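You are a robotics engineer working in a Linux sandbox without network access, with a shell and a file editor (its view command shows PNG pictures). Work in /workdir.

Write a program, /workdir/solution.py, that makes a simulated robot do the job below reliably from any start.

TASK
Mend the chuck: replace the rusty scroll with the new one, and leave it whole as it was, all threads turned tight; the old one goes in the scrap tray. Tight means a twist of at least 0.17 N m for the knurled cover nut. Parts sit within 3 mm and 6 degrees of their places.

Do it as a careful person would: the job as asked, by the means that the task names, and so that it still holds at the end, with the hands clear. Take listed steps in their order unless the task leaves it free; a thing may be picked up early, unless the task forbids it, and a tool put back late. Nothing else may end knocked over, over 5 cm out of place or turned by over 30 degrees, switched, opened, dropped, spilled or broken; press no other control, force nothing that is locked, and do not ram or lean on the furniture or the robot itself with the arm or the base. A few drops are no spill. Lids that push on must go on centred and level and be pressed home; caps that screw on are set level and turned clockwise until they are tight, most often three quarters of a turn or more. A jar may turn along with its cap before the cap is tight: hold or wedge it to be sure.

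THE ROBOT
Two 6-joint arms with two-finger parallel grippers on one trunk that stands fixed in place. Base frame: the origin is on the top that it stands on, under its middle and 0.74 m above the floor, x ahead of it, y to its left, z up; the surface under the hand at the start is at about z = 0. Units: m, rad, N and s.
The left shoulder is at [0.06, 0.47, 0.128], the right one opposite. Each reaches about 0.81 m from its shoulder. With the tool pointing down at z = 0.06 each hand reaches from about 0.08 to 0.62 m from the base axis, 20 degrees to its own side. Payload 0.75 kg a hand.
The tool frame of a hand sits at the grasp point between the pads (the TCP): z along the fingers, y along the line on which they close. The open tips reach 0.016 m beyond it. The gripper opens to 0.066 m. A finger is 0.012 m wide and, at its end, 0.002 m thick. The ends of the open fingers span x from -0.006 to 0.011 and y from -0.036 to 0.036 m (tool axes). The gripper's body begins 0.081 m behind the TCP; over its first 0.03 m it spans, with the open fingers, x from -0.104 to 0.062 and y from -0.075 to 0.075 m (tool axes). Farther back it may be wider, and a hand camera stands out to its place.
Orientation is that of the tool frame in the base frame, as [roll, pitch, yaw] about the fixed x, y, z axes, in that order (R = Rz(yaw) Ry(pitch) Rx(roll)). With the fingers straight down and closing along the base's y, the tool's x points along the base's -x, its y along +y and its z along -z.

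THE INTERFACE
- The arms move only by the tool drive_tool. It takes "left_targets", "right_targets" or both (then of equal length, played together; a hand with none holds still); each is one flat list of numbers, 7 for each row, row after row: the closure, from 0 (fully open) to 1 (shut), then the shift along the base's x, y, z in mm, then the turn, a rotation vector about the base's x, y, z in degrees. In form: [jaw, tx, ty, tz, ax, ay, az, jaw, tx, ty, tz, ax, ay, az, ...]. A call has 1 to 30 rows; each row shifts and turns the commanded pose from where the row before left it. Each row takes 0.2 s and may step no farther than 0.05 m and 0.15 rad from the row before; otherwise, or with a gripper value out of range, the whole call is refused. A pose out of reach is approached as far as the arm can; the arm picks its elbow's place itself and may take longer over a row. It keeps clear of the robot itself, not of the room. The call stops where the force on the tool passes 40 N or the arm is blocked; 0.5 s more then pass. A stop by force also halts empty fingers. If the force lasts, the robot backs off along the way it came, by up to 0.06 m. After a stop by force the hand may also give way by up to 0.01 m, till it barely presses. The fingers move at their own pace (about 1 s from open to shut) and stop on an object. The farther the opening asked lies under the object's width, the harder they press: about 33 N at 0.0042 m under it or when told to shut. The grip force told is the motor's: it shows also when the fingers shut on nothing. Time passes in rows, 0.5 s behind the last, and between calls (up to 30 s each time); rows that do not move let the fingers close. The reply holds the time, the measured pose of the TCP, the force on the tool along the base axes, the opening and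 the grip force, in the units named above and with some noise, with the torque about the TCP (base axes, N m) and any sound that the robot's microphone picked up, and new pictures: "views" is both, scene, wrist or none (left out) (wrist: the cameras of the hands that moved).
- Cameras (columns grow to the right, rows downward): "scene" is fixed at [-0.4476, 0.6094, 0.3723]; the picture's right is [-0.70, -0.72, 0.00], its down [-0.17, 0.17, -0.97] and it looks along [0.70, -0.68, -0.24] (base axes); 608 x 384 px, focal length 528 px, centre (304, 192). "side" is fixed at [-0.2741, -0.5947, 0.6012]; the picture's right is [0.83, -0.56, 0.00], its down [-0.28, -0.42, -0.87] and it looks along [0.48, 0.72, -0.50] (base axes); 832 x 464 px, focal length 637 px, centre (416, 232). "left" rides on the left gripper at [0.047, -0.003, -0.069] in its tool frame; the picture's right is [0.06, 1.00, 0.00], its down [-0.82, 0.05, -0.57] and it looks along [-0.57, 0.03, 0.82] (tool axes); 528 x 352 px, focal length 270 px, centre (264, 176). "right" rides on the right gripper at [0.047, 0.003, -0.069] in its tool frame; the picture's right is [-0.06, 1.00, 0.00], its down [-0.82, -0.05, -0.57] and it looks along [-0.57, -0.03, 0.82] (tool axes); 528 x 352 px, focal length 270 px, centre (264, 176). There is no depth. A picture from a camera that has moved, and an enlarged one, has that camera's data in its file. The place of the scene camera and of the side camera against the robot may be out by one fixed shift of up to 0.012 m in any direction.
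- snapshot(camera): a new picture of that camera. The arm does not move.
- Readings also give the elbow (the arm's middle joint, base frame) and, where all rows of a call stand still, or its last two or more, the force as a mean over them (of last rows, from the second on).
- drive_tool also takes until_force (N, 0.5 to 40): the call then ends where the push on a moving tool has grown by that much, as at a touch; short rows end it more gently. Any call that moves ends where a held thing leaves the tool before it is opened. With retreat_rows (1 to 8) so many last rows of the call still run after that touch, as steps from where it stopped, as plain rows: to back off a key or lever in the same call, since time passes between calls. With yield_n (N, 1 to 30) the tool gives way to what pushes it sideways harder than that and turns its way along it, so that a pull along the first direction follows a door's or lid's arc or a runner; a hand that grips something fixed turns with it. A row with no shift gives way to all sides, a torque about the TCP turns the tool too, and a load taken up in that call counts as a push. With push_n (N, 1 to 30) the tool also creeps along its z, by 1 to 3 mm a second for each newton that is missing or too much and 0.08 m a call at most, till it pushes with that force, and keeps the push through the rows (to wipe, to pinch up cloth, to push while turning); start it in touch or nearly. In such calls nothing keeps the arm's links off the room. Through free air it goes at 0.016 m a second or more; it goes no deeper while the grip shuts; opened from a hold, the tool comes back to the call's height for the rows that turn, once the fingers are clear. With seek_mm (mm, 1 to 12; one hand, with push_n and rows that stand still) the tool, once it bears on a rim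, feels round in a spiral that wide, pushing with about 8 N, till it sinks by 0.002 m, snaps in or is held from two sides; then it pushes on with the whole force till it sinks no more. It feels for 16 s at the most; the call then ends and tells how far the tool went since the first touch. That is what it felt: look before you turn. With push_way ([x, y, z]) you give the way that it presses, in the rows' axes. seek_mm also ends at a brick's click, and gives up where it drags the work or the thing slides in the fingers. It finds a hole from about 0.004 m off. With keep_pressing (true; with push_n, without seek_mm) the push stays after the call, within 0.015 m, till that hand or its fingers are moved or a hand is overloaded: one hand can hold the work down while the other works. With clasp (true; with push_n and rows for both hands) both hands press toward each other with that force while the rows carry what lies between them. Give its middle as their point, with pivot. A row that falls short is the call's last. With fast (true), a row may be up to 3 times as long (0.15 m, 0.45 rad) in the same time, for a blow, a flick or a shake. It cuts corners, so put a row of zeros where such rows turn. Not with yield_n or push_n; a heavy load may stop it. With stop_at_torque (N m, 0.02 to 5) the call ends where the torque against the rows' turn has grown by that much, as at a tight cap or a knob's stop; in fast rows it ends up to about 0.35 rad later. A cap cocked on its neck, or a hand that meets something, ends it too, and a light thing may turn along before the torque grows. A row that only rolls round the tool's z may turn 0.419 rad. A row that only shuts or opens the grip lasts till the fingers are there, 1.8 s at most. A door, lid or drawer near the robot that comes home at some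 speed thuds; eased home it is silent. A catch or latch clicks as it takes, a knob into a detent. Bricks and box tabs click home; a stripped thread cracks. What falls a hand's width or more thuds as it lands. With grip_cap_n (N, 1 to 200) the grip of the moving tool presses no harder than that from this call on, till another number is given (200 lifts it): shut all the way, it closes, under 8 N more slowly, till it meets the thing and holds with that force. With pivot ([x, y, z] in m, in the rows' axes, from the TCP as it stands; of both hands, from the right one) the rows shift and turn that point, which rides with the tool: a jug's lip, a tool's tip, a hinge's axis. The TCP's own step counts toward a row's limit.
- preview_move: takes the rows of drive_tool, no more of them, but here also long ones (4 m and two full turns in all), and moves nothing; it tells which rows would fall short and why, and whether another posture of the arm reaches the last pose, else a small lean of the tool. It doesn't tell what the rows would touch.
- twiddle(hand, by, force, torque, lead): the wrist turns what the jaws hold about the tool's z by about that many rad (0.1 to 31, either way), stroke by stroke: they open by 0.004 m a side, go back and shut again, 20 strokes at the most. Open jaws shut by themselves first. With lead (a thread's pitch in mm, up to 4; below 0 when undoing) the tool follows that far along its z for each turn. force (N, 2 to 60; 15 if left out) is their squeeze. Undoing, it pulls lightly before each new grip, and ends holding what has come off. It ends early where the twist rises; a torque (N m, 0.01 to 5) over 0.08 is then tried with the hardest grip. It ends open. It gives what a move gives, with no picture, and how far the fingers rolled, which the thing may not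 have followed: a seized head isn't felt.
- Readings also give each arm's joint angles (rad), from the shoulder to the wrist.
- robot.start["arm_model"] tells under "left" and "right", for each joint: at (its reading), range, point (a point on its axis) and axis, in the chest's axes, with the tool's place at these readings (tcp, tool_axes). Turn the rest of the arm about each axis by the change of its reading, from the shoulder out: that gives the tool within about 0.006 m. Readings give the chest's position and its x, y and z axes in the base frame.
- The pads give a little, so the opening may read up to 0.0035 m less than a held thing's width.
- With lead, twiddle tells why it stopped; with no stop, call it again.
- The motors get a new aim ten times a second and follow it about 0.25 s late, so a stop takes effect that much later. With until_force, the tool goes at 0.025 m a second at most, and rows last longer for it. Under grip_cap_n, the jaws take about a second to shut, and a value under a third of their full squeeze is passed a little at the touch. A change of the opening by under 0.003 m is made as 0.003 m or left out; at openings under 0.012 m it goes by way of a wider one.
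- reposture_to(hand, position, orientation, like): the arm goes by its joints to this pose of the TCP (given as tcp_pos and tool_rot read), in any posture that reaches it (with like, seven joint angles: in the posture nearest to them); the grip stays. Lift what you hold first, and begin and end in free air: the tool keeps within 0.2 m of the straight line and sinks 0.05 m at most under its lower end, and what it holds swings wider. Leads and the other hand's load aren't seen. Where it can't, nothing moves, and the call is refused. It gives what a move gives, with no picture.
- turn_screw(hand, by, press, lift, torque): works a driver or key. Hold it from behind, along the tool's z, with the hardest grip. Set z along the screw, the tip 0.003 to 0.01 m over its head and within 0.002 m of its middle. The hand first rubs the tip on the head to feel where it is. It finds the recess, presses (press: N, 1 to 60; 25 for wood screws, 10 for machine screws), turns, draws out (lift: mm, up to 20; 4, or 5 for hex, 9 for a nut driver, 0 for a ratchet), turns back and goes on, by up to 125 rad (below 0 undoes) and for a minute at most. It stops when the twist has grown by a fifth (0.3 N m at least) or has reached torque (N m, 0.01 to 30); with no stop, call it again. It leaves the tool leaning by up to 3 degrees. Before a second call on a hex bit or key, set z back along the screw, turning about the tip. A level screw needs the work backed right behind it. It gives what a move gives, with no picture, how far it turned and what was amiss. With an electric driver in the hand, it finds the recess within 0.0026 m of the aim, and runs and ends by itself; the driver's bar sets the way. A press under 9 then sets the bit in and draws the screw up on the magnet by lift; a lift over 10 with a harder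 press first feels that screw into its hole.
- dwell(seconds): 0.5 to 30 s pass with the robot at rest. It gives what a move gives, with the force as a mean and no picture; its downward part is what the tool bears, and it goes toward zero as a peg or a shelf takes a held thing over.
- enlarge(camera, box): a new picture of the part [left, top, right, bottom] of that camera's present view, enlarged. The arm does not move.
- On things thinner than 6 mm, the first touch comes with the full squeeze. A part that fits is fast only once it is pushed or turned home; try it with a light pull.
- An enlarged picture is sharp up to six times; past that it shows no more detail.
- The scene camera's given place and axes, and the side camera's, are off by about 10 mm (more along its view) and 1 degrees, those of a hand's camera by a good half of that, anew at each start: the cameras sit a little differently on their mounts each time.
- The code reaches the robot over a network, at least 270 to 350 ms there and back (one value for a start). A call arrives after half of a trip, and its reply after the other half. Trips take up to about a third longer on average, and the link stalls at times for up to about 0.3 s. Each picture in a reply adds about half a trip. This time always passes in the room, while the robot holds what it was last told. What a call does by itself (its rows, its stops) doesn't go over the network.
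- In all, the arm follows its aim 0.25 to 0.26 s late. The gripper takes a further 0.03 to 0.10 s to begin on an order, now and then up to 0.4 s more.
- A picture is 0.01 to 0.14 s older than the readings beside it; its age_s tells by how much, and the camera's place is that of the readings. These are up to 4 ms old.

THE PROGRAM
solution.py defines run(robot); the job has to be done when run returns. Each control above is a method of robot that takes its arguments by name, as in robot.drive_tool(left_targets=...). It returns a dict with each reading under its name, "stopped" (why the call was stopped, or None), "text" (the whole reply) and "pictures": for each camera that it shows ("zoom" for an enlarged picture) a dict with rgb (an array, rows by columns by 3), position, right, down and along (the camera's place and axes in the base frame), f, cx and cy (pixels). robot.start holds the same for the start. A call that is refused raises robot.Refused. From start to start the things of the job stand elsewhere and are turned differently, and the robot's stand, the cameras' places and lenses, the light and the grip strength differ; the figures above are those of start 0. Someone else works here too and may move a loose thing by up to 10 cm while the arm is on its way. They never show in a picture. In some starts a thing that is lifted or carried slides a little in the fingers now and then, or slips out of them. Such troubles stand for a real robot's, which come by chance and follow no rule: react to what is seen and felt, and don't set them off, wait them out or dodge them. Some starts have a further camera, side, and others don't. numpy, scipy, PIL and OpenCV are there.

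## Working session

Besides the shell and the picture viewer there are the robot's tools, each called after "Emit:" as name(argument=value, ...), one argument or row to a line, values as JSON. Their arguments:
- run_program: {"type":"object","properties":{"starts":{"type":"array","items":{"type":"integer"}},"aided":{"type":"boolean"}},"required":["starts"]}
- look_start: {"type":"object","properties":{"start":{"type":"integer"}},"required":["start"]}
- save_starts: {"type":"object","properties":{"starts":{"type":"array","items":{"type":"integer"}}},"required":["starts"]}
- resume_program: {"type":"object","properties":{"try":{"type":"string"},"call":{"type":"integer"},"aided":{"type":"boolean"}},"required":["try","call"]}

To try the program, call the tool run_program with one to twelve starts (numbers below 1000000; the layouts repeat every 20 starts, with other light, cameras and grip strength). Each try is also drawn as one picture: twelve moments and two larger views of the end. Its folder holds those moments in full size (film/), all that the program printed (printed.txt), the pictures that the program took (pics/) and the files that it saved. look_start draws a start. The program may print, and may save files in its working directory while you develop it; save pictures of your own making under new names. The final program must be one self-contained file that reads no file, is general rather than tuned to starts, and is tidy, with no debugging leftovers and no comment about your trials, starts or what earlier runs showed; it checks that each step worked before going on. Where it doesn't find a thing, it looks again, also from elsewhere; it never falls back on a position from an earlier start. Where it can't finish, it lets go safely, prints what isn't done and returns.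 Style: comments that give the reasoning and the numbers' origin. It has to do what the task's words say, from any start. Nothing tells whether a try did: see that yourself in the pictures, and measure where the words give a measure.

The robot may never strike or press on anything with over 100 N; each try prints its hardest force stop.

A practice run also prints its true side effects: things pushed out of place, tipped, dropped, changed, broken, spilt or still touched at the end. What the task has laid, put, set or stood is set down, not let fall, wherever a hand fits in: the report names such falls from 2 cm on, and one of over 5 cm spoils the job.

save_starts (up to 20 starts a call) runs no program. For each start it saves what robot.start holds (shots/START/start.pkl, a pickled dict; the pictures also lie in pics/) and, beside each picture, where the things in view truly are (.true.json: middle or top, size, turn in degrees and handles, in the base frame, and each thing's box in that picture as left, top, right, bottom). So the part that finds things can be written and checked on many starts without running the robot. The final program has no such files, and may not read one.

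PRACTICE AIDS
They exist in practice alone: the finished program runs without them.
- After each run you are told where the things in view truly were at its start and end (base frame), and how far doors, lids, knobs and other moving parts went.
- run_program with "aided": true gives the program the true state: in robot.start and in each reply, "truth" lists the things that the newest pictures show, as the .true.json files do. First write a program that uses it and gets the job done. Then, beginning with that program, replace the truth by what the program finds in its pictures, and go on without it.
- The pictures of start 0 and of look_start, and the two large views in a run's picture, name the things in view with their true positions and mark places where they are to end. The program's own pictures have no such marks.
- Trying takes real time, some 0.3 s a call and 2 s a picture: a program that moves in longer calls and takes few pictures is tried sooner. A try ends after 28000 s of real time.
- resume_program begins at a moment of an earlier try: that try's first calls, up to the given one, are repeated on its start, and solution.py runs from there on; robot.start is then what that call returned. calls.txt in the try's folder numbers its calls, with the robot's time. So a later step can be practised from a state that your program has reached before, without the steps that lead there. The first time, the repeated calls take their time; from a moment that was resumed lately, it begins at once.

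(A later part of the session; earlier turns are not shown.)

Emit:
run_program(
  starts=[1201,1207,1212,1203,1205,1209,1210,1214,1215,1216,1218,1219],
)

```text
start 1201: the program ran to its end; ended at 1931 s after 1249 calls; force stops 0; side effects: none; picture: runs/072_start1201/film.png
truly, at the start (base frame, m): new scroll middle [0.203, -0.231, 0.016], turned -36.0 degrees; green back cover middle [0.17, 0.0, 0.1], turned -90.0 degrees; bevel pinion middle [0.226, 0.0, 0.077], turned 89.0 degrees; bevel pinion middle [0.142, 0.049, 0.077], turned -150.0 degrees; bevel pinion middle [0.142, -0.049, 0.077], turned 151.0 degrees; knurled cover nut middle [0.198, -0.048, 0.1], turned -90.0 degrees; knurled cover nut middle [0.198, 0.048, 0.1], turned -90.0 degrees; knurled cover nut middle [0.114, 0.0, 0.1], turned -90.0 degrees; scrap top [0.2, 0.28, 0.004], turned -90.0 degrees; leaflet middle [0.476, 0.022, 0.133], turned -77.0 degrees; scrap tray middle [0.2, 0.28, 0.016], turned -90.0 degrees
truly, at the end (base frame, m): new scroll middle [0.17, 0.0, 0.071], turned 22.0 degrees; green back cover middle [0.17, 0.0, 0.1], turned -90.0 degrees; bevel pinion middle [0.227, 0.0, 0.077], turned 90.0 degrees; bevel pinion middle [0.142, 0.048, 0.077], turned -150.0 degrees; bevel pinion middle [0.142, -0.049, 0.077], turned 150.0 degrees; knurled cover nut middle [0.198, -0.048, 0.1], turned 156.0 degrees; knurled cover nut middle [0.198, 0.048, 0.1], turned 24.0 degrees; knurled cover nut middle [0.114, 0.0, 0.1], turned -102.0 degrees; rusty scroll middle [0.197, 0.276, 0.02], turned -67.0 degrees; scrap top [0.2, 0.28, 0.004], turned -90.0 degrees; scrap tray middle [0.2, 0.28, 0.016], turned -90.0 degrees; lid middle [0.55, -0.56, 0.153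], turned -90.0 degrees; box of nitrile gloves middle [0.53, 0.48, 0.033], turned -85.0 degrees; penetrating oil can middle [0.55, -0.56, 0.081], turned -90.0 degrees
The cover slipped out of the fingers; looking for it.
The chuck is whole again with the new scroll, and the rusty one is in the scrap tray.

start 1207: the program ran to its end; ended at 2105 s after 1247 calls; force stops 0; side effects: none; picture: runs/072_start1207/film.png
truly, at the start (base frame, m): new scroll middle [0.143, -0.202, 0.016], turned 15.0 degrees; green back cover middle [0.17, 0.0, 0.1], turned -90.0 degrees; bevel pinion middle [0.226, 0.0, 0.077], turned 89.0 degrees; bevel pinion middle [0.142, 0.049, 0.077], turned -150.0 degrees; bevel pinion middle [0.142, -0.049, 0.077], turned 151.0 degrees; knurled cover nut middle [0.198, -0.048, 0.1], turned -90.0 degrees; knurled cover nut middle [0.198, 0.048, 0.1], turned -90.0 degrees; knurled cover nut middle [0.114, 0.0, 0.1], turned -90.0 degrees; scrap top [0.2, 0.28, 0.004], turned -90.0 degrees; leaflet middle [0.42, -0.051, 0.133], turned -93.0 degrees; scrap tray middle [0.2, 0.28, 0.016], turned -90.0 degrees
truly, at the end (base frame, m): new scroll middle [0.17, 0.0, 0.071], turned 80.0 degrees; green back cover middle [0.169, 0.0, 0.1], turned -90.0 degrees; bevel pinion middle [0.227, 0.0, 0.077], turned 90.0 degrees; bevel pinion middle [0.142, 0.05, 0.077], turned -150.0 degrees; bevel pinion middle [0.141, -0.049, 0.077], turned 150.0 degrees; knurled cover nut middle [0.198, -0.048, 0.1], turned 118.0 degrees; knurled cover nut middle [0.198, 0.048, 0.1], turned -145.0 degrees; knurled cover nut middle [0.114, 0.0, 0.1], turned 116.0 degrees; rusty scroll middle [0.202, 0.288, 0.02], turned -68.0 degrees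; scrap top [0.2, 0.28, 0.004], turned -90.0 degrees; scrap tray middle [0.2, 0.28, 0.016], turned -90.0 degrees; lid middle [0.55, -0.56, 0.153], turned -90.0 degrees; box of nitrile gloves middle [0.53, 0.48, 0.033], turned -85.0 degrees; penetrating oil can middle [0.55, -0.56, 0.081], turned -90.0 degrees; leaflet middle [0.42, -0.051, 0.133], turned -93.0 degrees
The chuck is whole again with the new scroll, and the rusty one is in the scrap tray.

start 1212: the program ran to its end; ended at 1897 s after 1183 calls; force stops 0; side effects: none; picture: runs/072_start1212/film.png
truly, at the start (base frame, m): new scroll middle [0.16, -0.34, 0.016], turned 170.0 degrees; green back cover middle [0.12, -0.1, 0.1], turned -90.0 degrees; bevel pinion middle [0.176, -0.1, 0.077], turned 89.0 degrees; bevel pinion middle [0.092, -0.051, 0.077], turned -150.0 degrees; bevel pinion middle [0.092, -0.149, 0.077], turned 151.0 degrees; knurled cover nut middle [0.148, -0.148, 0.1], turned -90.0 degrees; knurled cover nut middle [0.148, -0.052, 0.1], turned -90.0 degrees; knurled cover nut middle [0.065, -0.1, 0.1], turned -90.0 degrees; scrap top [0.15, 0.18, 0.004], turned -90.0 degrees; box of nitrile gloves middle [0.48, 0.38, 0.033], turned -85.0 degrees; leaflet middle [0.351, -0.187, 0.133], turned -95.0 degrees
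truly, at the end (base frame, m): new scroll middle [0.12, -0.1, 0.071], turned -162.0 degrees; green back cover middle [0.12, -0.1, 0.1], turned -90.0 degrees; bevel pinion middle [0.177, -0.099, 0.077], turned 90.0 degrees; bevel pinion middle [0.092, -0.051, 0.077], turned -150.0 degrees; bevel pinion middle [0.091, -0.149, 0.077], turned -30.0 degrees; knurled cover nut middle [0.148, -0.148, 0.1], turned 67.0 degrees; knurled cover nut middle [0.148, -0.052, 0.1], turned -144.0 degrees; knurled cover nut middle [0.065, -0.1, 0.1], turned 78.0 degrees; rusty scroll middle [0.149, 0.18, 0.02], turned -82.0 degrees; scrap top [0.15, 0.18, 0.004], turned -90.0 degrees; leaflet middle [0.351, -0.187, 0.133], turned -95.0 degrees; box of nitrile gloves middle [0.48, 0.38, 0.033], turned -85.0 degrees; scrap tray middle [0.15, 0.18, 0.016], turned -90.0 degrees; lid middle [0.5, -0.66, 0.153], turned -90.0 degrees; penetrating oil can middle [0.5, -0.66, 0.081], turned -90.0 degrees
The chuck is whole again with the new scroll, and the rusty one is in the scrap tray.

start 1203: the program ran to its end; ended at 2121 s after 1264 calls; force stops 0; side effects: none; picture: runs/072_start1203/film.png
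truly, at the start (base frame, m): new scroll middle [0.22, -0.183, 0.016], turned -11.0 degrees; green back cover middle [0.17, 0.0, 0.1], turned -90.0 degrees; bevel pinion middle [0.226, 0.0, 0.077], turned 89.0 degrees; bevel pinion middle [0.142, 0.049, 0.077], turned -150.0 degrees; bevel pinion middle [0.142, -0.049, 0.077], turned 151.0 degrees; knurled cover nut middle [0.198, -0.048, 0.1], turned -90.0 degrees; knurled cover nut middle [0.198, 0.048, 0.1], turned -90.0 degrees; knurled cover nut middle [0.114, 0.0, 0.1], turned -90.0 degrees; scrap top [0.2, 0.28, 0.004], turned -90.0 degrees; leaflet middle [0.428, 0.113, 0.133], turned -95.0 degrees; scrap tray middle [0.2, 0.28, 0.016], turned -90.0 degrees; box of nitrile gloves middle [0.53, 0.48, 0.033], turned -85.0 degrees
truly, at the end (base frame, m): new scroll middle [0.17, 0.0, 0.071], turned 25.0 degrees; green back cover middle [0.17, -0.001, 0.1], turned -90.0 degrees; bevel pinion middle [0.227, -0.001, 0.077], turned -90.0 degrees; bevel pinion middle [0.142, 0.05, 0.077], turned -150.0 degrees; bevel pinion middle [0.141, -0.049, 0.077], turned 150.0 degrees; knurled cover nut middle [0.198, -0.048, 0.1], turned 140.0 degrees; knurled cover nut middle [0.198, 0.048, 0.1], turned -168.0 degrees; knurled cover nut middle [0.115, 0.0, 0.1], turned 92.0 degrees; rusty scroll middle [0.2, 0.285, 0.02], turned -67.0 degrees; scrap top [0.2, 0.28, 0.004], turned -90.0 degrees; scrap tray middle [0.2, 0.28, 0.016], turned -90.0 degrees; leaflet middle [0.428, 0.113, 0.133], turned -95.0 degrees; lid middle [0.55, -0.56, 0.153], turned -90.0 degrees; box of nitrile gloves middle [0.53, 0.48, 0.033], turned -85.0 degrees; penetrating oil can middle [0.55, -0.56, 0.081], turned -90.0 degrees
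The chuck is whole again with the new scroll, and the rusty one is in the scrap tray.

start 1205: the program ran to its end; ended at 2014 s after 1191 calls; force stops 0; side effects: none; picture: runs/072_start1205/film.png
truly, at the start (base frame, m): new scroll middle [0.256, -0.43, 0.016], turned -180.0 degrees; green back cover middle [0.17, -0.1, 0.1], turned -90.0 degrees; bevel pinion middle [0.226, -0.1, 0.077], turned 89.0 degrees; bevel pinion middle [0.142, -0.051, 0.077], turned -150.0 degrees; bevel pinion middle [0.142, -0.149, 0.077], turned 151.0 degrees; knurled cover nut middle [0.198, -0.148, 0.1], turned -90.0 degrees; knurled cover nut middle [0.198, -0.052, 0.1], turned -90.0 degrees; knurled cover nut middle [0.115, -0.1, 0.1], turned -90.0 degrees; scrap top [0.2, 0.18, 0.004], turned -90.0 degrees; lid middle [0.55, -0.66, 0.153], turned -90.0 degrees; box of nitrile gloves middle [0.53, 0.38, 0.033], turned -85.0 degrees; penetrating oil can middle [0.55, -0.66, 0.081], turned -90.0 degrees; leaflet middle [0.449, -0.125, 0.133], turned -87.0 degrees; scrap tray middle [0.2, 0.18, 0.016], turned -90.0 degrees
truly, at the end (base frame, m): new scroll middle [0.17, -0.1, 0.071], turned -39.0 degrees; green back cover middle [0.17, -0.1, 0.1], turned -90.0 degrees; bevel pinion middle [0.227, -0.099, 0.077], turned 90.0 degrees; bevel pinion middle [0.142, -0.051, 0.077], turned -151.0 degrees; bevel pinion middle [0.141, -0.149, 0.077], turned 150.0 degrees; knurled cover nut middle [0.198, -0.148, 0.1], turned 139.0 degrees; knurled cover nut middle [0.198, -0.052, 0.1], turned 171.0 degrees; knurled cover nut middle [0.115, -0.1, 0.1], turned -164.0 degrees; rusty scroll middle [0.199, 0.179, 0.02], turned -75.0 degrees; scrap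 top [0.2, 0.179, 0.004], turned -90.0 degrees; scrap tray middle [0.2, 0.179, 0.016], turned -90.0 degrees; leaflet middle [0.449, -0.125, 0.133], turned -87.0 degrees; box of nitrile gloves middle [0.53, 0.38, 0.033], turned -85.0 degrees; lid middle [0.55, -0.66, 0.153], turned -90.0 degrees
The chuck is whole again with the new scroll, and the rusty one is in the scrap tray.

start 1209: the program ran to its end; ended at 1965 s after 1231 calls; force stops 0; side effects: none; picture: runs/072_start1209/film.png
truly, at the start (base frame, m): new scroll middle [0.18, -0.218, 0.016], turned -102.0 degrees; green back cover middle [0.17, 0.0, 0.1], turned -90.0 degrees; bevel pinion middle [0.226, 0.0, 0.077], turned 89.0 degrees; bevel pinion middle [0.142, 0.049, 0.077], turned -150.0 degrees; bevel pinion middle [0.142, -0.049, 0.077], turned 151.0 degrees; knurled cover nut middle [0.198, -0.048, 0.1], turned -90.0 degrees; knurled cover nut middle [0.198, 0.048, 0.1], turned -90.0 degrees; knurled cover nut middle [0.114, 0.0, 0.1], turned -90.0 degrees; scrap top [0.2, 0.28, 0.004], turned -90.0 degrees; leaflet middle [0.447, 0.054, 0.133], turned -79.0 degrees; scrap tray middle [0.2, 0.28, 0.016], turned -90.0 degrees
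truly, at the end (base frame, m): new scroll middle [0.17, 0.0, 0.071], turned -50.0 degrees; green back cover middle [0.17, 0.0, 0.1], turned -89.0 degrees; bevel pinion middle [0.227, 0.0, 0.077], turned -90.0 degrees; bevel pinion middle [0.142, 0.05, 0.077], turned -151.0 degrees; bevel pinion middle [0.142, -0.049, 0.077], turned 150.0 degrees; knurled cover nut middle [0.198, -0.048, 0.1], turned 159.0 degrees; knurled cover nut middle [0.198, 0.048, 0.1], turned -64.0 degrees; knurled cover nut middle [0.114, 0.0, 0.1], turned -108.0 degrees; rusty scroll middle [0.199, 0.282, 0.02], turned -64.0 degrees; scrap top [0.2, 0.28, 0.004], turned -90.0 degrees; scrap tray middle [0.2, 0.28, 0.016], turned -90.0 degrees; lid middle [0.55, -0.56, 0.153], turned -90.0 degrees; box of nitrile gloves middle [0.53, 0.48, 0.033], turned -85.0 degrees; penetrating oil can middle [0.55, -0.56, 0.081], turned -90.0 degrees; leaflet middle [0.447, 0.054, 0.133], turned -79.0 degrees
The chuck is whole again with the new scroll, and the rusty one is in the scrap tray.

start 1210: the program ran to its end; ended at 1996 s after 1224 calls; force stops 0; side effects: none; picture: runs/072_start1210/film.png
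truly, at the start (base frame, m): new scroll middle [0.214, -0.189, 0.016], turned 118.0 degrees; green back cover middle [0.17, 0.0, 0.1], turned -90.0 degrees; bevel pinion middle [0.226, 0.0, 0.077], turned 89.0 degrees; bevel pinion middle [0.142, 0.049, 0.077], turned -150.0 degrees; bevel pinion middle [0.142, -0.049, 0.077], turned 151.0 degrees; knurled cover nut middle [0.198, -0.048, 0.1], turned -90.0 degrees; knurled cover nut middle [0.198, 0.048, 0.1], turned -90.0 degrees; knurled cover nut middle [0.114, 0.0, 0.1], turned -90.0 degrees; scrap top [0.2, 0.28, 0.004], turned -90.0 degrees; leaflet middle [0.472, 0.084, 0.133], turned -102.0 degrees; scrap tray middle [0.2, 0.28, 0.016], turned -90.0 degrees
truly, at the end (base frame, m): new scroll middle [0.17, -0.001, 0.071], turned 174.0 degrees; green back cover middle [0.171, 0.0, 0.1], turned -90.0 degrees; bevel pinion middle [0.227, 0.0, 0.077], turned 90.0 degrees; bevel pinion middle [0.141, 0.049, 0.077], turned 30.0 degrees; bevel pinion middle [0.142, -0.049, 0.077], turned 150.0 degrees; knurled cover nut middle [0.198, -0.048, 0.1], turned 82.0 degrees; knurled cover nut middle [0.198, 0.048, 0.1], turned 1.0 degrees; knurled cover nut middle [0.114, 0.0, 0.1], turned -105.0 degrees; rusty scroll middle [0.2, 0.285, 0.02], turned -64.0 degrees; scrap top [0.2, 0.28, 0.004], turned -90.0 degrees; scrap tray middle [0.2, 0.28, 0.016], turned -90.0 degrees; lid middle [0.55, -0.56, 0.153], turned -90.0 degrees; box of nitrile gloves middle [0.53, 0.48, 0.033], turned -85.0 degrees; penetrating oil can middle [0.55, -0.56, 0.081], turned -90.0 degrees; leaflet middle [0.472, 0.084, 0.133], turned -102.0 degrees
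The chuck is whole again with the new scroll, and the rusty one is in the scrap tray.

start 1214: the program ran to its end; ended at 1913 s after 1237 calls; force stops 0; side effects: none; picture: runs/072_start1214/film.png
truly, at the start (base frame, m): new scroll middle [0.091, -0.283, 0.016], turned -45.0 degrees; green back cover middle [0.17, 0.0, 0.1], turned -90.0 degrees; bevel pinion middle [0.226, 0.0, 0.077], turned 89.0 degrees; bevel pinion middle [0.142, 0.049, 0.077], turned -150.0 degrees; bevel pinion middle [0.142, -0.049, 0.077], turned 151.0 degrees; knurled cover nut middle [0.198, -0.048, 0.1], turned -90.0 degrees; knurled cover nut middle [0.198, 0.048, 0.1], turned -90.0 degrees; knurled cover nut middle [0.114, 0.0, 0.1], turned -90.0 degrees; scrap top [0.2, 0.28, 0.004], turned -90.0 degrees; leaflet middle [0.418, -0.1, 0.133], turned -82.0 degrees; scrap tray middle [0.2, 0.28, 0.016], turned -90.0 degrees
truly, at the end (base frame, m): new scroll middle [0.17, 0.0, 0.071], turned 52.0 degrees; green back cover middle [0.17, 0.0, 0.1], turned -90.0 degrees; bevel pinion middle [0.227, 0.0, 0.077], turned 91.0 degrees; bevel pinion middle [0.141, 0.049, 0.077], turned -150.0 degrees; bevel pinion middle [0.142, -0.049, 0.077], turned 150.0 degrees; knurled cover nut middle [0.198, -0.048, 0.1], turned 113.0 degrees; knurled cover nut middle [0.198, 0.048, 0.1], turned -106.0 degrees; knurled cover nut middle [0.114, 0.0, 0.1], turned 176.0 degrees; rusty scroll middle [0.198, 0.281, 0.02], turned -73.0 degrees; scrap top [0.201, 0.279, 0.004], turned -90.0 degrees; scrap tray middle [0.201, 0.279, 0.016], turned -90.0 degrees; box of nitrile gloves middle [0.53, 0.48, 0.033], turned -85.0 degrees; lid middle [0.55, -0.56, 0.153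], turned -90.0 degrees; leaflet middle [0.418, -0.1, 0.133], turned -82.0 degrees; penetrating oil can middle [0.55, -0.56, 0.081], turned -90.0 degrees
The chuck is whole again with the new scroll, and the rusty one is in the scrap tray.

start 1215: the program ran to its end; ended at 1454 s after 883 calls; force stops 4, the hardest at 54 N; side effects: none; picture: runs/072_start1215/film.png
truly, at the start (base frame, m): new scroll middle [0.244, -0.27, 0.016], turned 144.0 degrees; green back cover middle [0.17, -0.1, 0.1], turned -90.0 degrees; bevel pinion middle [0.226, -0.1, 0.077], turned 89.0 degrees; bevel pinion middle [0.142, -0.051, 0.077], turned -150.0 degrees; bevel pinion middle [0.142, -0.149, 0.077], turned 151.0 degrees; knurled cover nut middle [0.198, -0.148, 0.1], turned -90.0 degrees; knurled cover nut middle [0.198, -0.052, 0.1], turned -90.0 degrees; knurled cover nut middle [0.114, -0.1, 0.1], turned -90.0 degrees; scrap top [0.2, 0.18, 0.004], turned -90.0 degrees; box of nitrile gloves middle [0.53, 0.38, 0.033], turned -85.0 degrees; leaflet middle [0.434, -0.15, 0.133], turned -89.0 degrees; lid middle [0.55, -0.66, 0.153], turned -90.0 degrees; penetrating oil can middle [0.55, -0.66, 0.081], turned -90.0 degrees; scrap tray middle [0.2, 0.18, 0.016], turned -90.0 degrees
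truly, at the end (base frame, m): new scroll middle [0.17, -0.1, 0.071], turned -149.0 degrees; green back cover middle [0.171, -0.1, 0.1], turned -90.0 degrees; bevel pinion middle [0.225, -0.1, 0.077], turned 86.0 degrees; bevel pinion middle [0.142, -0.05, 0.077], turned -151.0 degrees; bevel pinion middle [0.142, -0.149, 0.077], turned 150.0 degrees; knurled cover nut middle [0.155, -0.25, 0.008], turned -27.0 degrees; knurled cover nut middle [0.248, -0.282, 0.012], turned 78.0 degrees; knurled cover nut middle [0.044, -0.181, 0.008], turned -71.0 degrees; rusty scroll middle [0.199, 0.181, 0.02], turned -78.0 degrees; scrap top [0.2, 0.179, 0.004], turned -90.0 degrees; leaflet middle [0.434, -0.15, 0.133], turned -89.0 degrees; box of nitrile gloves middle [0.53, 0.38, 0.033], turned -85.0 degrees; scrap tray middle [0.2, 0.179, 0.016], turned -90.0 degrees; lid middle [0.55, -0.66, 0.153], turned -90.0 degrees
The first nut slipped out of the fingers; looking for it.
Stopped: the right arm is held up on its way. Not done: screw on and tighten the first nut; screw on and tighten the second nut; screw on and tighten the third nut

start 1216: the program ran to its end; ended at 1987 s after 1202 calls; force stops 0; side effects: none; picture: runs/072_start1216/film.png
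truly, at the start (base frame, m): new scroll middle [0.223, -0.261, 0.016], turned -87.0 degrees; green back cover middle [0.17, -0.05, 0.1], turned -90.0 degrees; bevel pinion middle [0.142, -0.001, 0.077], turned -150.0 degrees; bevel pinion middle [0.142, -0.099, 0.077], turned 151.0 degrees; knurled cover nut middle [0.198, -0.098, 0.1], turned -90.0 degrees; knurled cover nut middle [0.198, -0.002, 0.1], turned -90.0 degrees; knurled cover nut middle [0.114, -0.05, 0.1], turned -90.0 degrees; scrap top [0.2, 0.23, 0.004], turned -90.0 degrees; leaflet middle [0.439, -0.028, 0.133], turned -102.0 degrees; scrap tray middle [0.2, 0.23, 0.016], turned -90.0 degrees; lid middle [0.55, -0.61, 0.153], turned -90.0 degrees; box of nitrile gloves middle [0.53, 0.43, 0.033], turned -85.0 degrees
truly, at the end (base frame, m): new scroll middle [0.17, -0.05, 0.071], turned -24.0 degrees; green back cover middle [0.17, -0.05, 0.1], turned -90.0 degrees; bevel pinion middle [0.142, 0.0, 0.077], turned -151.0 degrees; bevel pinion middle [0.142, -0.099, 0.077], turned 150.0 degrees; knurled cover nut middle [0.198, -0.098, 0.1], turned 78.0 degrees; knurled cover nut middle [0.198, -0.002, 0.1], turned -91.0 degrees; knurled cover nut middle [0.114, -0.05, 0.1], turned 106.0 degrees; rusty scroll middle [0.198, 0.232, 0.02], turned -71.0 degrees; scrap top [0.2, 0.23, 0.004], turned -90.0 degrees; scrap tray middle [0.2, 0.23, 0.016], turned -90.0 degrees; box of nitrile gloves middle [0.53, 0.43, 0.033], turned -85.0 degrees; lid middle [0.55, -0.61, 0.153], turned -90.0 degrees; penetrating oil can middle [0.55, -0.61, 0.081], turned -90.0 degrees; leaflet middle [0.439, -0.028, 0.133], turned -102.0 degrees
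The chuck is whole again with the new scroll, and the rusty one is in the scrap tray.

start 1218: the program ran to its end; ended at 1934 s after 1204 calls; force stops 0; side effects: none; picture: runs/072_start1218/film.png
truly, at the start (base frame, m): new scroll middle [0.18, -0.22, 0.016], turned -99.0 degrees; green back cover middle [0.17, 0.0, 0.1], turned -90.0 degrees; bevel pinion middle [0.226, 0.0, 0.077], turned 89.0 degrees; bevel pinion middle [0.142, 0.049, 0.077], turned -150.0 degrees; bevel pinion middle [0.142, -0.049, 0.077], turned 151.0 degrees; knurled cover nut middle [0.198, -0.048, 0.1], turned -90.0 degrees; knurled cover nut middle [0.198, 0.048, 0.1], turned -90.0 degrees; knurled cover nut middle [0.114, 0.0, 0.1], turned -90.0 degrees; scrap top [0.2, 0.28, 0.004], turned -90.0 degrees; leaflet middle [0.421, 0.057, 0.133], turned -85.0 degrees; scrap tray middle [0.2, 0.28, 0.016], turned -90.0 degrees; box of nitrile gloves middle [0.53, 0.48, 0.033], turned -85.0 degrees
truly, at the end (base frame, m): new scroll middle [0.17, 0.0, 0.071], turned -45.0 degrees; green back cover middle [0.169, 0.0, 0.1], turned -90.0 degrees; bevel pinion middle [0.227, -0.001, 0.077], turned 90.0 degrees; bevel pinion middle [0.142, 0.049, 0.077], turned -150.0 degrees; bevel pinion middle [0.141, -0.049, 0.077], turned 150.0 degrees; knurled cover nut middle [0.198, -0.048, 0.1], turned 139.0 degrees; knurled cover nut middle [0.198, 0.048, 0.1], turned -116.0 degrees; knurled cover nut middle [0.114, 0.0, 0.1], turned -106.0 degrees; rusty scroll middle [0.199, 0.28, 0.02], turned -68.0 degrees; scrap top [0.2, 0.28, 0.004], turned -90.0 degrees; scrap tray middle [0.2, 0.28, 0.016], turned -90.0 degrees; lid middle [0.55, -0.56, 0.153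], turned -90.0 degrees; box of nitrile gloves middle [0.53, 0.48, 0.033], turned -85.0 degrees; leaflet middle [0.421, 0.057, 0.133], turned -85.0 degrees; penetrating oil can middle [0.55, -0.56, 0.081], turned -90.0 degrees
The chuck is whole again with the new scroll, and the rusty one is in the scrap tray.

start 1219: the program ran to its end; ended at 1987 s after 1213 calls; force stops 0; side effects: none; picture: runs/072_start1219/film.png
truly, at the start (base frame, m): new scroll middle [0.175, -0.273, 0.016], turned -128.0 degrees; green back cover middle [0.17, 0.0, 0.1], turned -90.0 degrees; bevel pinion middle [0.226, 0.0, 0.077], turned 89.0 degrees; bevel pinion middle [0.142, 0.049, 0.077], turned -150.0 degrees; bevel pinion middle [0.142, -0.049, 0.077], turned 151.0 degrees; knurled cover nut middle [0.198, -0.048, 0.1], turned -90.0 degrees; knurled cover nut middle [0.198, 0.048, 0.1], turned -90.0 degrees; knurled cover nut middle [0.114, 0.0, 0.1], turned -90.0 degrees; scrap top [0.2, 0.28, 0.004], turned -90.0 degrees; leaflet middle [0.468, 0.065, 0.133], turned -76.0 degrees; scrap tray middle [0.2, 0.28, 0.016], turned -90.0 degrees
truly, at the end (base frame, m): new scroll middle [0.17, 0.0, 0.071], turned -73.0 degrees; green back cover middle [0.17, 0.0, 0.1], turned -90.0 degrees; bevel pinion middle [0.227, 0.0, 0.077], turned 90.0 degrees; bevel pinion middle [0.142, 0.05, 0.077], turned -151.0 degrees; bevel pinion middle [0.142, -0.049, 0.077], turned 150.0 degrees; knurled cover nut middle [0.198, -0.048, 0.1], turned 126.0 degrees; knurled cover nut middle [0.198, 0.048, 0.1], turned -15.0 degrees; knurled cover nut middle [0.114, 0.0, 0.1], turned 162.0 degrees; rusty scroll middle [0.2, 0.283, 0.02], turned -64.0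 degrees; scrap top [0.2, 0.28, 0.004], turned -90.0 degrees; scrap tray middle [0.2, 0.28, 0.016], turned -90.0 degrees; lid middle [0.55, -0.56, 0.153], turned -90.0 degrees; box of nitrile gloves middle [0.53, 0.48, 0.033], turned -85.0 degrees; penetrating oil can middle [0.55, -0.56, 0.081], turned -90.0 degrees; leaflet middle [0.468, 0.065, 0.133], turned -76.0 degrees
The chuck is whole again with the new scroll, and the rusty one is in the scrap tray.
```

```bash
cd /workdir && ls runs/072_start1215 && tail -n 70 runs/072_start1215/calls.txt | cut -c1-260; ls runs/072_start1215/pics | tail -n 30
```

```text
calls.txt
film
film.png
pics
printed.txt
solution.py
814 1314.4 s drive_tool
815 1315.5 s drive_tool
816 1316.5 s drive_tool
817 1317.6 s drive_tool
818 1318.6 s drive_tool
819 1319.8 s drive_tool
820 1320.8 s drive_tool
821 1322.5 s drive_tool
822 1323.5 s drive_tool
823 1324.6 s drive_tool
824 1325.7 s drive_tool
825 1326.8 s drive_tool
826 1327.1 s enlarge
827 1333.7 s drive_tool
828 1335.7 s drive_tool
829 1337.0 s drive_tool
830 1349.0 s drive_tool
831 1352.4 s drive_tool
832 1354.8 s drive_tool
833 1355.1 s snapshot
834 1365.8 s drive_tool
835 1368.9 s drive_tool
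836 1369.2 s snapshot
837 1377.7 s drive_tool
838 1380.2 s drive_tool
839 1381.7 s drive_tool
840 1382.1 s snapshot
841 1388.2 s drive_tool
842 1389.3 s drive_tool
843 1390.3 s drive_tool
844 1391.4 s drive_tool
845 1392.4 s drive_tool
846 1393.7 s drive_tool
847 1394.7 s drive_tool
848 1395.8 s drive_tool
849 1396.8 s drive_tool
850 1397.9 s drive_tool
851 1399.0 s drive_tool
852 1400.1 s drive_tool
853 1401.1 s drive_tool
854 1402.8 s drive_tool
855 1403.8 s drive_tool
856 1404.9 s drive_tool
857 1405.9 s drive_tool
858 1407.0 s drive_tool
859 1412.9 s drive_tool
860 1414.4 s drive_tool
861 1416.1 s drive_tool
862 1417.3 s drive_tool
863 1420.6 s drive_tool
864 1421.8 s drive_tool
865 1425.1 s drive_tool
866 1426.4 s drive_tool
867 1427.5 s drive_tool
868 1428.5 s drive_tool
869 1429.6 s drive_tool
870 1430.7 s drive_tool
871 1431.8 s drive_tool
872 1432.8 s drive_tool
873 1433.9 s drive_tool
874 1435.0 s drive_tool
875 1436.1 s drive_tool
876 1437.2 s drive_tool
877 1438.3 s drive_tool
878 1439.3 s drive_tool
879 1440.4 s drive_tool
880 1443.1 s drive_tool
881 1450.0 s drive_tool
882 1452.0 s drive_tool
883 1453.7 s drive_tool
775_right.json
775_right.png
779_right.json
779_right.png
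793_zoom.json
793_zoom.png
796_zoom.json
796_zoom.png
823_zoom.json
823_zoom.png
829_right.json
829_right.png
832_right.json
832_right.png
845_right.json
845_right.png
848_right.json
848_right.png
868_right.json
868_right.png
871_right.json
871_right.png
884_zoom.json
884_zoom.png
892_right.json
892_right.png
895_right.json
895_right.png
899_right.json
899_right.png
```

View /workdir/runs/072_start1215/film.png

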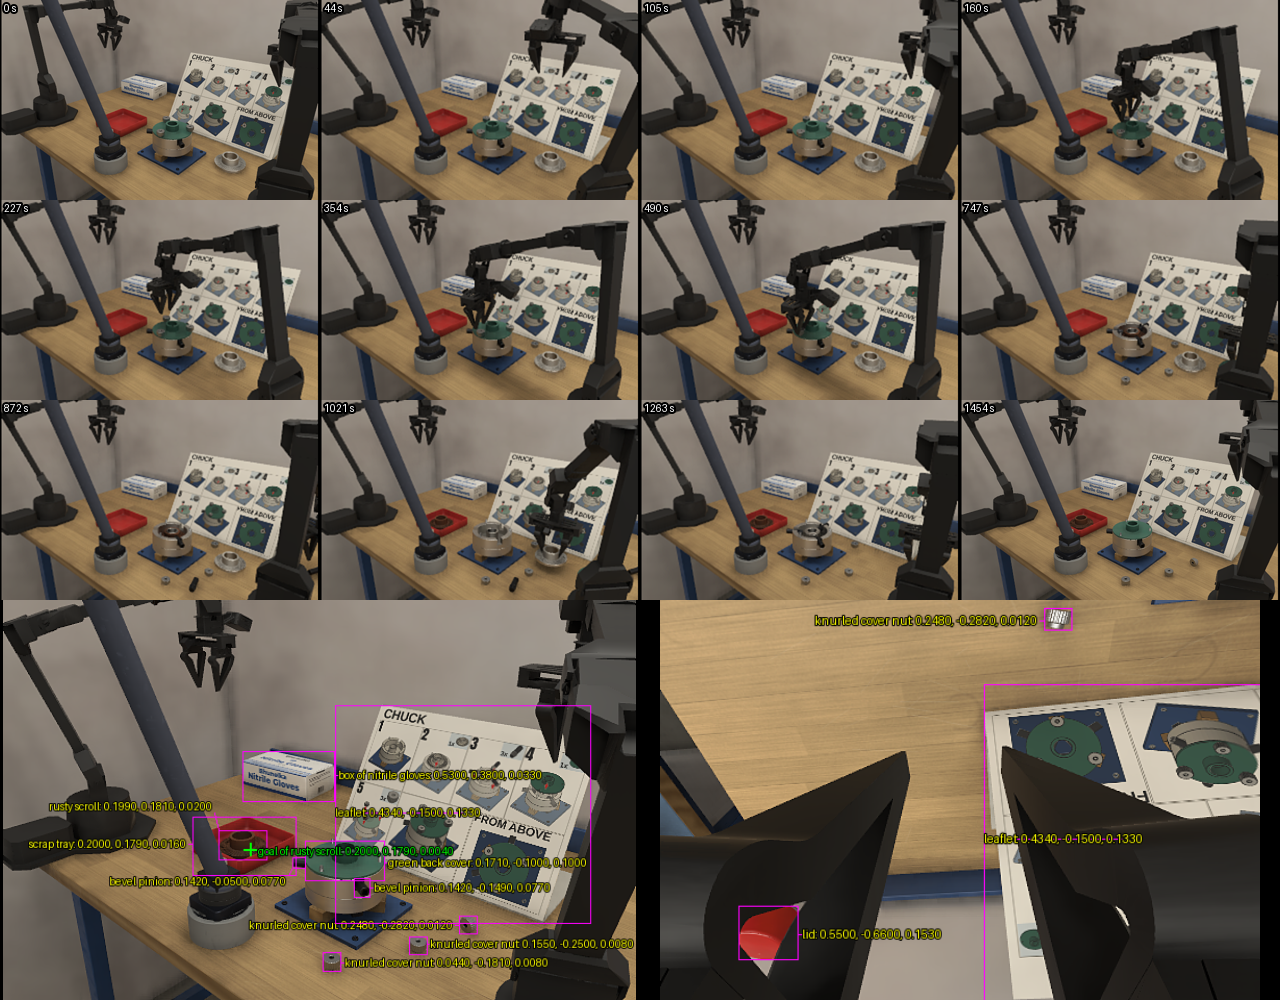

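```bash
cd /workdir && sed -n 640,1000p solution.py
```

```text
        self.strain = np.zeros(6)               # how far they have gone past it since the hand was last free
        self.load, self.held = None, None       # the part in the fingers and its pose in the tool frame
        self.take(robot.start)
        picture = robot.start['pictures'][side]
        axes = Rotation.from_matrix(np.array([picture['right'], picture['down'], picture['along']]).T).as_matrix()
        self.nominal_mount = inv(self.chain.forward(self.q)[0]) @ rigid(axes, picture['position'])

    def take(self, reply):
        """Keep a reply's readings. Joint angles and pose are rounded apart, so fusing them gains a digit."""
        def get(name):
            return reply[f'{self.side}_{name}']
        q = np.array(get('joint angles'))[Chain.JOINTS]
        T, J = self.chain.forward(q)
        told = rigid(Rotation.from_euler('xyz', get('tool_rot')).as_matrix(), get('tcp_pos'))
        w = np.array([6, 6, 6, 1, 1, 1.0])          # places are told to 0.1 mm, angles to 1 mrad
        self.q = q + np.linalg.lstsq(np.vstack([J * w[:, None], np.eye(6)]),
                                     np.r_[gap(T, told) * w, np.zeros(6)], rcond=None)[0]
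        self.width, self.grip = get('gripper_width'), get('gripper_force')
        self.force = np.array(reply.get(f'{self.side}_mean force', get('ft_force')))
        self.torque = np.array(get('torque'))

    # Calibration: the fingers in the picture tie the camera to the tool, and the chuck ties it to the table.

    def tool_at(self, q, errors=None):
        errors = self.errors if errors is None else errors
        return shifted(self.chain.forward(q + errors[:6])[0], errors[12:])

    def mount_at(self, errors):
        return nudged(self.nominal_mount, errors[6:12])

    @property
    def tool(self):
        return self.tool_at(self.q)

    @property
    def mount(self):
        return self.mount_at(self.errors)

    def calibrate(self):
        """Find the errors that explain all sightings best."""
        def misfit(x):
            errors = x * self.SPREAD
            mount = self.mount_at(errors)
            chuck = [w @ gap(self.tool_at(q, errors) @ mount @ seen, truly) for q, seen, truly, w in self.sightings]
            fingers = [w @ gap(mount @ seen, np.eye(4)) for seen, w in self.finger_sightings]
            return np.concatenate([x, *chuck, *fingers])
        self.errors = least_squares(misfit, self.errors / self.SPREAD, method='lm').x * self.SPREAD

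    @staticmethod
    def weight(fit, floor):
        """A fit's weight, from its own covariance (doubled, as neighbouring edges err alike) and a floor."""
        covariance = 2 * inv(fit.info + np.diag([1e2] * 3 + [1.0] * 3)) + floor
        return np.linalg.cholesky(inv(covariance)).T

    def add_sighting(self, shot, fit, truly):
        """Calibrate by a fit of something that truly has this pose. Each joint may be 0.6 mrad off its reading."""
        J = self.chain.forward(shot.q)[1]
        J[:3] += np.cross(J[3:].T, truly[:3, 3] - self.tool_at(shot.q)[:3, 3]).T
        floor = J @ J.T * 0.0006 ** 2 + np.diag([0.0001 ** 2] * 3 + [0.001 ** 2] * 3)
        self.sightings.append((shot.q, inv(shot.T) @ fit.T, truly, self.weight(fit, floor)))
        self.calibrate()
        shot.T = self.tool_at(shot.q) @ self.mount

    def sight_fingers(self, width):
        """Calibrate the camera by the fingers at this opening; the first time it may be far off."""
        self.set_jaws(width)
        shot = Shot(self.picture(MIDDLE if width < 0.05 else None), self.gains, self.mount)
        first = not self.finger_sightings
        spread = np.array([0.008 if first else 0.002] * 3 + [0.01] * 3)
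        fit = best_fit(shot, finger_outline(self.width), np.eye(4), spread,
                       (40, 28) + COARSE if first else COARSE, tries=12, enough=0.8)
        if fit.score > 0.6:
            floor = np.diag([0.0001 ** 2] * 3 + [0.003 ** 2] * 3)
            self.finger_sightings.append((inv(shot.T) @ fit.T, self.weight(fit, floor)))
            self.calibrate()
        self.set_jaws(OPEN)

    def balance(self):
        """Set the camera's gains by the wood, whose hue is the commonest on the near half of the table."""
        shot = self.look()
        x, y = np.mgrid[0.04:0.28:0.01, -0.5:0.5:0.01]
        uv = shot.project(np.dstack([x, y, 0 * x]))
        colours = shot.sample(shot.img, uv)[shot.sees(uv)]
        hues = np.diff(np.log(colours + 10))
        alike = abs(hues[:, None] - hues).max(2) < 0.04         # the wood's grain varies by about this much
        self.gains *= WOOD / np.median(colours[alike[alike.sum(1).argmax()]], axis=0)

    def picture(self, box=None):
        if box is None:
            return self.robot.snapshot(camera=self.side)['pictures'][self.side]
        return self.robot.enlarge(camera=self.side, box=box)['pictures']['zoom']

    def look(self, box=None):
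        """A shot from the hand's camera with the fingers masked out; it keeps the joint angles q."""
        shot = Shot(self.picture(box), self.gains, self.tool @ self.mount)
        shot.q = self.q
        for finger in on_both_fingers(FINGER_HULL, self.width):
            shot.hide(apply(self.tool, finger))
        return shot

    # Reach

    def joints_for(self, T, near):
        """The joint readings, near these, at which the tool stands at T."""
        return self.chain.inverse(shifted(T, -self.errors[12:]), near + self.errors[:6]) - self.errors[:6]

    def outward(self, p):
        """The direction from the shoulder to this point."""
        return math.atan2(*(p - self.shoulder)[1::-1])

    def reaches(self, T):
        """Whether the tool gets to T with the elbow up and bent, the wrist near its plane and all joints in range."""
        waist = wrap(self.outward(T[:3, 3]) - self.outward(self.tool[:3, 3]) + self.q[0])
        q = np.array([waist, 0.2, 1.3, 0, 1.5, 0])          # a posture with the tool down, at half reach
        q[5] = twist(self.tool_at(q), T)
        q = self.joints_for(T, q)
        q[5] = wrap(q[5])
        low, high = self.chain.limits.T
        return (norm(gap(self.tool_at(q), T)) < 1e-3 and q[2] > 0.4 and abs(q[3]) < 1
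                and (q > low + 0.08).all() and (q < high - 0.08).all())

    def within_reach(self, T, pivot=None, most=0.6):
        """T, or T leant outward about the pivot by as little as brings it within reach; None if nothing does."""
        pivot = T[:3, 3] if pivot is None else pivot
        across = np.cross(level(self.outward(T[:3, 3])), UP)
        turns = (turn(across * lean) for lean in np.arange(0, most + 0.01, 0.05))
        return next(filter(self.reaches, (rigid(R, pivot - R @ pivot) @ T for R in turns)), None)

    # Motion. Each of the first four tells whether the robot stopped it.

    def drive(self, steps, **options):
        """Play rows of shift and turn, 30 a call, and watch that the load is still there."""
        for i in range(0, len(steps), 30):
            rows = [float(x) for s in steps[i:i + 30] for x in (self.closure, *(s[:3] * 1000), *np.degrees(s[3:]))]
            reply = self.robot.drive_tool(**{f'{self.side}_targets': rows}, **options)
            self.take(reply)
            if reply['stopped']:        # the command is then set to the measured pose
                self.slack, self.strain = np.clip(-self.SAG, -self.PLAY, self.PLAY), np.zeros(6)
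            if self.load and not self.holds(self.load):
                raise Slipped
            if reply['stopped']:
                return True
        return False

    def follow(self, path, rest=0, **options):
        """Take the joints through these readings and rest for so many rows. A joint that reverses stands still till
        its play is taken up, so its command is sent ahead, but only 0.4 of the play past the middle, lest it overshoot.
        """
        q, slack = self.q, self.slack
        begin = aim = q + self.SAG + slack
        pose, rows = self.chain.forward(aim)[0], []
        longest = 0.42 if options.get('fast') else 0.145        # a row may turn 0.45 or 0.15 rad and shift 0.05 m
        for step in np.diff([q, *path], axis=0):
            way = np.sign(step) * (abs(step) > 0.0011)          # smaller steps are lost in the readings' rounding
            taken = np.where(way != 0, way * np.maximum(way * slack, 0.4 * self.PLAY), slack)
            aim, slack = aim + step + taken - slack, taken
            row = gap(pose, self.chain.forward(aim)[0])
            pieces = math.ceil(max(norm(row[:3]) / 0.048, norm(row[3:]) / longest, 1e-6))
            row /= pieces
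            row[:3] = row[:3].round(4)
            for _ in range(pieces):
                rows.append(row)
                pose = nudged(pose, row)
        stopped = self.drive(rows + [STILL] * rest, **options)
        if not stopped:
            lead = self.slack + (aim - begin) - (self.q - q)
            self.slack = np.clip(lead, -self.PLAY, self.PLAY)
            self.strain = self.strain + lead - self.slack
        return stopped

    def move(self, *targets, step=0.02, rest=0):
        return self.follow(self.path_to(targets, step), rest)

    def roll(self, angle, step=0.38, **options):
        """Turn the last joint alone, which keeps the fingers on their axis; above 0 is clockwise from behind."""
        n = max(1, math.ceil(abs(angle) / step))
        return self.follow([self.q + self.ROLL * angle * k / n for k in range(1, n + 1)], fast=step > 0.14, **options)

    def path_to(self, targets, step):
        """Joint readings along straight lines through the poses; the last joint goes the way that its range allows."""
        path, q, T = [], self.q, self.tool
        for target in targets:
            spin = twist(T, target)
            T, roll, q = spun(T, spin), q[5], q + self.ROLL * spin
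            way = gap(T, target)
            change = np.clip(wrap(self.joints_for(target, q)[5]), *self.chain.limits[5] * 0.99) - roll
            n = max(1, math.ceil(max(norm(way[:3]) / step, norm(way[3:]) / 0.11, abs(change) / 0.13)))
            for k in range(1, n + 1):
                q = self.joints_for(nudged(T, way * k / n), q)
                path.append(np.r_[q[:5], roll + change * k / n])
            q, T = path[-1], target
        return path

    def rise(self, by):
        self.move(shifted(self.tool, UP * by))

    def settle(self, T, sideways=0.0006, height=0.0015, tries=6):
        """Correct the pose till it is within these bounds of T, but not against something that bears."""
        for _ in range(tries):
            miss = gap(self.tool, T)
            there = norm(miss[:2]) < sideways and abs(miss[2]) < height and norm(miss[3:]) < 0.012
            if there or self.force[2] > TOUCH + 2 or self.move(T):
                return

    def descend(self, T):
        """Come down on T in ever shorter steps, each from the measured pose; False if something is in the way."""
        for above in (*np.arange(0.15, 0.045, -0.01), 0.03, 0.02, 0.012, 0.006, 0.003, 0):
            if above == 0 or above < self.tool[2, 3] - T[2, 3]:
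                if self.move(shifted(T, UP * above)) or self.force[2] > BLOCKED:
                    return False
        self.settle(T, 0.001, 0.002, 5)
        self.strain = np.zeros(6)
        return norm(gap(self.tool, T)[:3]) < 0.004

    def touch(self, T=None, depth=0.0):
        """Go down to T, or straight down, and on by depth, till something bears. Steps of 3 mm add 20 N at most.
        Once a step has stalled, the next ones go straight down, so as not to strain the hand sideways."""
        T, stalls = shifted(self.tool if T is None else T, -UP * depth), 0
        while stalls < 3 and self.force[2] < TOUCH and (high := self.tool[2, 3] - T[2, 3]) > 0.001:
            self.move(shifted(self.tool, -UP * 0.003) if stalls else shifted(T, UP * max(0, high - 0.003)))
            stalls = stalls + 1 if self.tool[2, 3] - T[2, 3] > high - 0.0008 else 0

    def relax(self):
        """Take back what the commands have gained on the blocked joints, or the hand springs aside as it opens."""
        aim = self.q + self.SAG + self.slack
        row = gap(self.chain.forward(aim + self.strain)[0], self.chain.forward(aim - self.slack / 2)[0])
        self.slack, self.strain = self.slack / 2, np.zeros(6)
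        self.drive([row / 2] * 2)

    # Grip

    def set_jaws(self, width):
        if width > 0:
            self.load = None
        self.closure = float(np.clip(1 - width / OPEN, 0, 1))
        self.drive([STILL] * 2)

    def holds(self, part):
        """The grip force also shows on nothing, so the opening must be the part's, within the pads' give."""
        return self.grip > 10 and any(abs(self.width - width) < 0.004 for width in part.kind.widths)

    @property
    def points(self):
        """Points on the underside of the hand and all round its load, in the tool frame."""
        points = hand_points(self.width)
        return np.vstack([points, apply(self.held, self.load.kind.hull)]) if self.load else points

    @property
    def skew(self):
        """By how much the load's z is tipped from the tool's, about the tool's y; a scroll may be either way up."""
        x, _, z = self.held[:3, 2]
        return math.atan(x / -z) if self.load.kind is SCROLL else math.atan2(x, -z)

    @property
    def awkward(self):
        """Whether the load is held too far from the proper way to be put in. With a pinion held 4 mm too near its
        head, the fingers would come down on the chuck's rim."""
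        k = self.load.kind
        if k is PINION:
            return self.held[0, 0] > -0.93 or self.held[0, 3] > k.grip[0] + k.pad + 0.004
        return abs(self.skew) > (0.12 if k is NUT else 0.3) or (k is NUT and abs(self.held[1, 2]) > 0.15)


# ------------------------------------------------------------------------------------------------------- The table

class Table:
    """A map of the table, as far as the arms reach: where bare wood was seen, and how high the rest may stand."""

    CELL = 0.004
    CORNER = np.array([-0.16, -0.88])

    def __init__(self):
        x, y = np.mgrid[:220, :380] * self.CELL
        self.cells = np.dstack([x + self.CORNER[0], y + self.CORNER[1], 0 * x])
        self.bare = np.zeros(x.shape, bool)

    def disc(self, centre, radius):
        return (self.cells[..., 0] - centre[0]) ** 2 + (self.cells[..., 1] - centre[1]) ** 2 < radius ** 2

    def index(self, points):
        i = ((points[..., :2] - self.CORNER) / self.CELL).round().astype(int)
        i = np.clip(i, 0, np.array(self.bare.shape) - 1)
        return i[..., 0], i[..., 1]

    def flatten(self, shot, colour, height):
        """A colour's mask as it would lie on a level plane at this height, and the cells that the shot shows.
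        Rays flatter than 32 degrees are left out, as a small tilt of the camera moves them far."""
        uv = shot.project(self.cells + UP * height)
        seen = shot.sees(uv) & self.disc(shot.eye, 1.6 * (shot.eye[2] - height))
        return (shot.sample(shot.colours[colour].astype(np.float32), uv) > 0.5) & seen, seen

    def note(self, shot):
        self.bare |= self.flatten(shot, 'wood', 0)[0]

    def blobs(self, shot, colour, height, inner, outer):
        """Places where the colour, at this height, fills the inner radius and ends within the outer; best first."""
        mask, seen = (m.astype(np.float32) for m in self.flatten(shot, colour, height))
        n = int(outer / self.CELL) + 4
        r = np.hypot(*np.mgrid[-n:n + 1, -n:n + 1]) * self.CELL

        def share(region):
            kernel = region.astype(np.float32) / region.sum()
            return cv2.filter2D(mask, -1, kernel) / np.maximum(cv2.filter2D(seen, -1, kernel), 0.6)
        score = cv2.GaussianBlur(share(r <= inner) - share((r > outer) & (r <= outer + 0.012)), (0, 0), 1.2)
        peaks = (score == ndimage.maximum_filter(score, n)) & (score > 0.4)
        return list(self.cells[peaks][np.argsort(-score[peaks])])

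    def heights(self, things):
        """The height of each cell, given the known things as (centre, radius, top). Whatever else covers the wood
        is taken to rise from its front edge like the leaflet, the tallest thing here: by 61 degrees to 0.27 m."""
        known = np.zeros(self.bare.shape)
        for centre, radius, top in things:
            known = np.maximum(known, self.disc(centre, radius) * top)
        unknown = ndimage.binary_opening(~self.bare & (known == 0) & (self.cells[..., 0] > 0), iterations=2)
        rows = np.arange(len(unknown))[:, None]
        depth = (rows - np.maximum.accumulate(rows * ~unknown, axis=0)) * self.CELL
        guessed = ndimage.maximum_filter1d(np.minimum(1.8 * depth, 0.27), 15, axis=1)
        return np.maximum(known, guessed)

    def intrusion(self, heights, T, points):
        """How far each of these points of the tool lies under the heights when the tool is at T."""
        points = apply(T, points)
        return heights[self.index(points)] - points[:, 2]


# --------------------------------------------------------------------------------------------------------- The job

HIGH = 0.3          # at this height the fingertips pass over everything on the table
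TALL = 0.18         # a way that needs more than this crosses something taller than the chuck
NEAREST = 0.19      # nearer to its shoulder than this, a hand would meet its own arm
MOST_LEAN = 0.63    # leant further, the camera or the gripper's body would come down on the table
STROKE = 5.6        # of the last joint's full turn, this much is used on a nut

# Places (x, y, yaw in degrees) from which the right camera covers its half of the table. They overlap, so that what
# the fingers hide in one view shows in another, and they differ in posture, as the calibration needs.
LOOKOUTS = np.array([(0.17, -0.2, 90), (0.14, -0.25, 0), (0.22, -0.33, -40), (0.3, -0.42, 110), (0.22, -0.25, 190),
                     (0.32, -0.56, 20)]) * (1, 1, np.pi / 180)
FINGER_VIEWS = (OPEN, 0.04, 0.02)


class Job:
    def __init__(self, robot):
        self.right, self.left = Hand(robot, 'right'), Hand(robot, 'left')
        self.table = Table()
        self.chuck = None       # its pose
        self.tray = None        # its pose, give or take a quarter turn
        self.barred = []        # grasps on the way to which a hand met something
        self.bumps = []         # discs of the height map where a load met something on what had been bare table
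        # The seats are given in the chuck's frame here, and moved once the chuck has been found.
        ordinals = ('first', 'second', 'third')
        self.nuts = [Part(f'{nth} nut', NUT, 'grey', upright(s + UP * LID)) for nth, s in zip(ordinals, STUDS)]
        self.cover = Part('cover', COVER, 'green', upright(UP * 0.088))
        self.pinions = [Part(f'{nth} pinion', PINION, 'black', upright(0.056 * level(a) + UP * 0.077, a + np.pi))
                        for nth, a in zip(ordinals, SLOT_ANGLES)]
        self.old = Part('rusty scroll', SCROLL, 'rust', upright(UP * 0.0555))
        self.new = Part('new scroll', SCROLL, 'steel', upright(UP * 0.0555))
        self.parts = [*self.nuts, self.cover, *self.pinions, self.old, self.new]

    def steps(self):
        """The whole job, in its order, as (description, action)."""
        def each(verb, parts, deliver):
```

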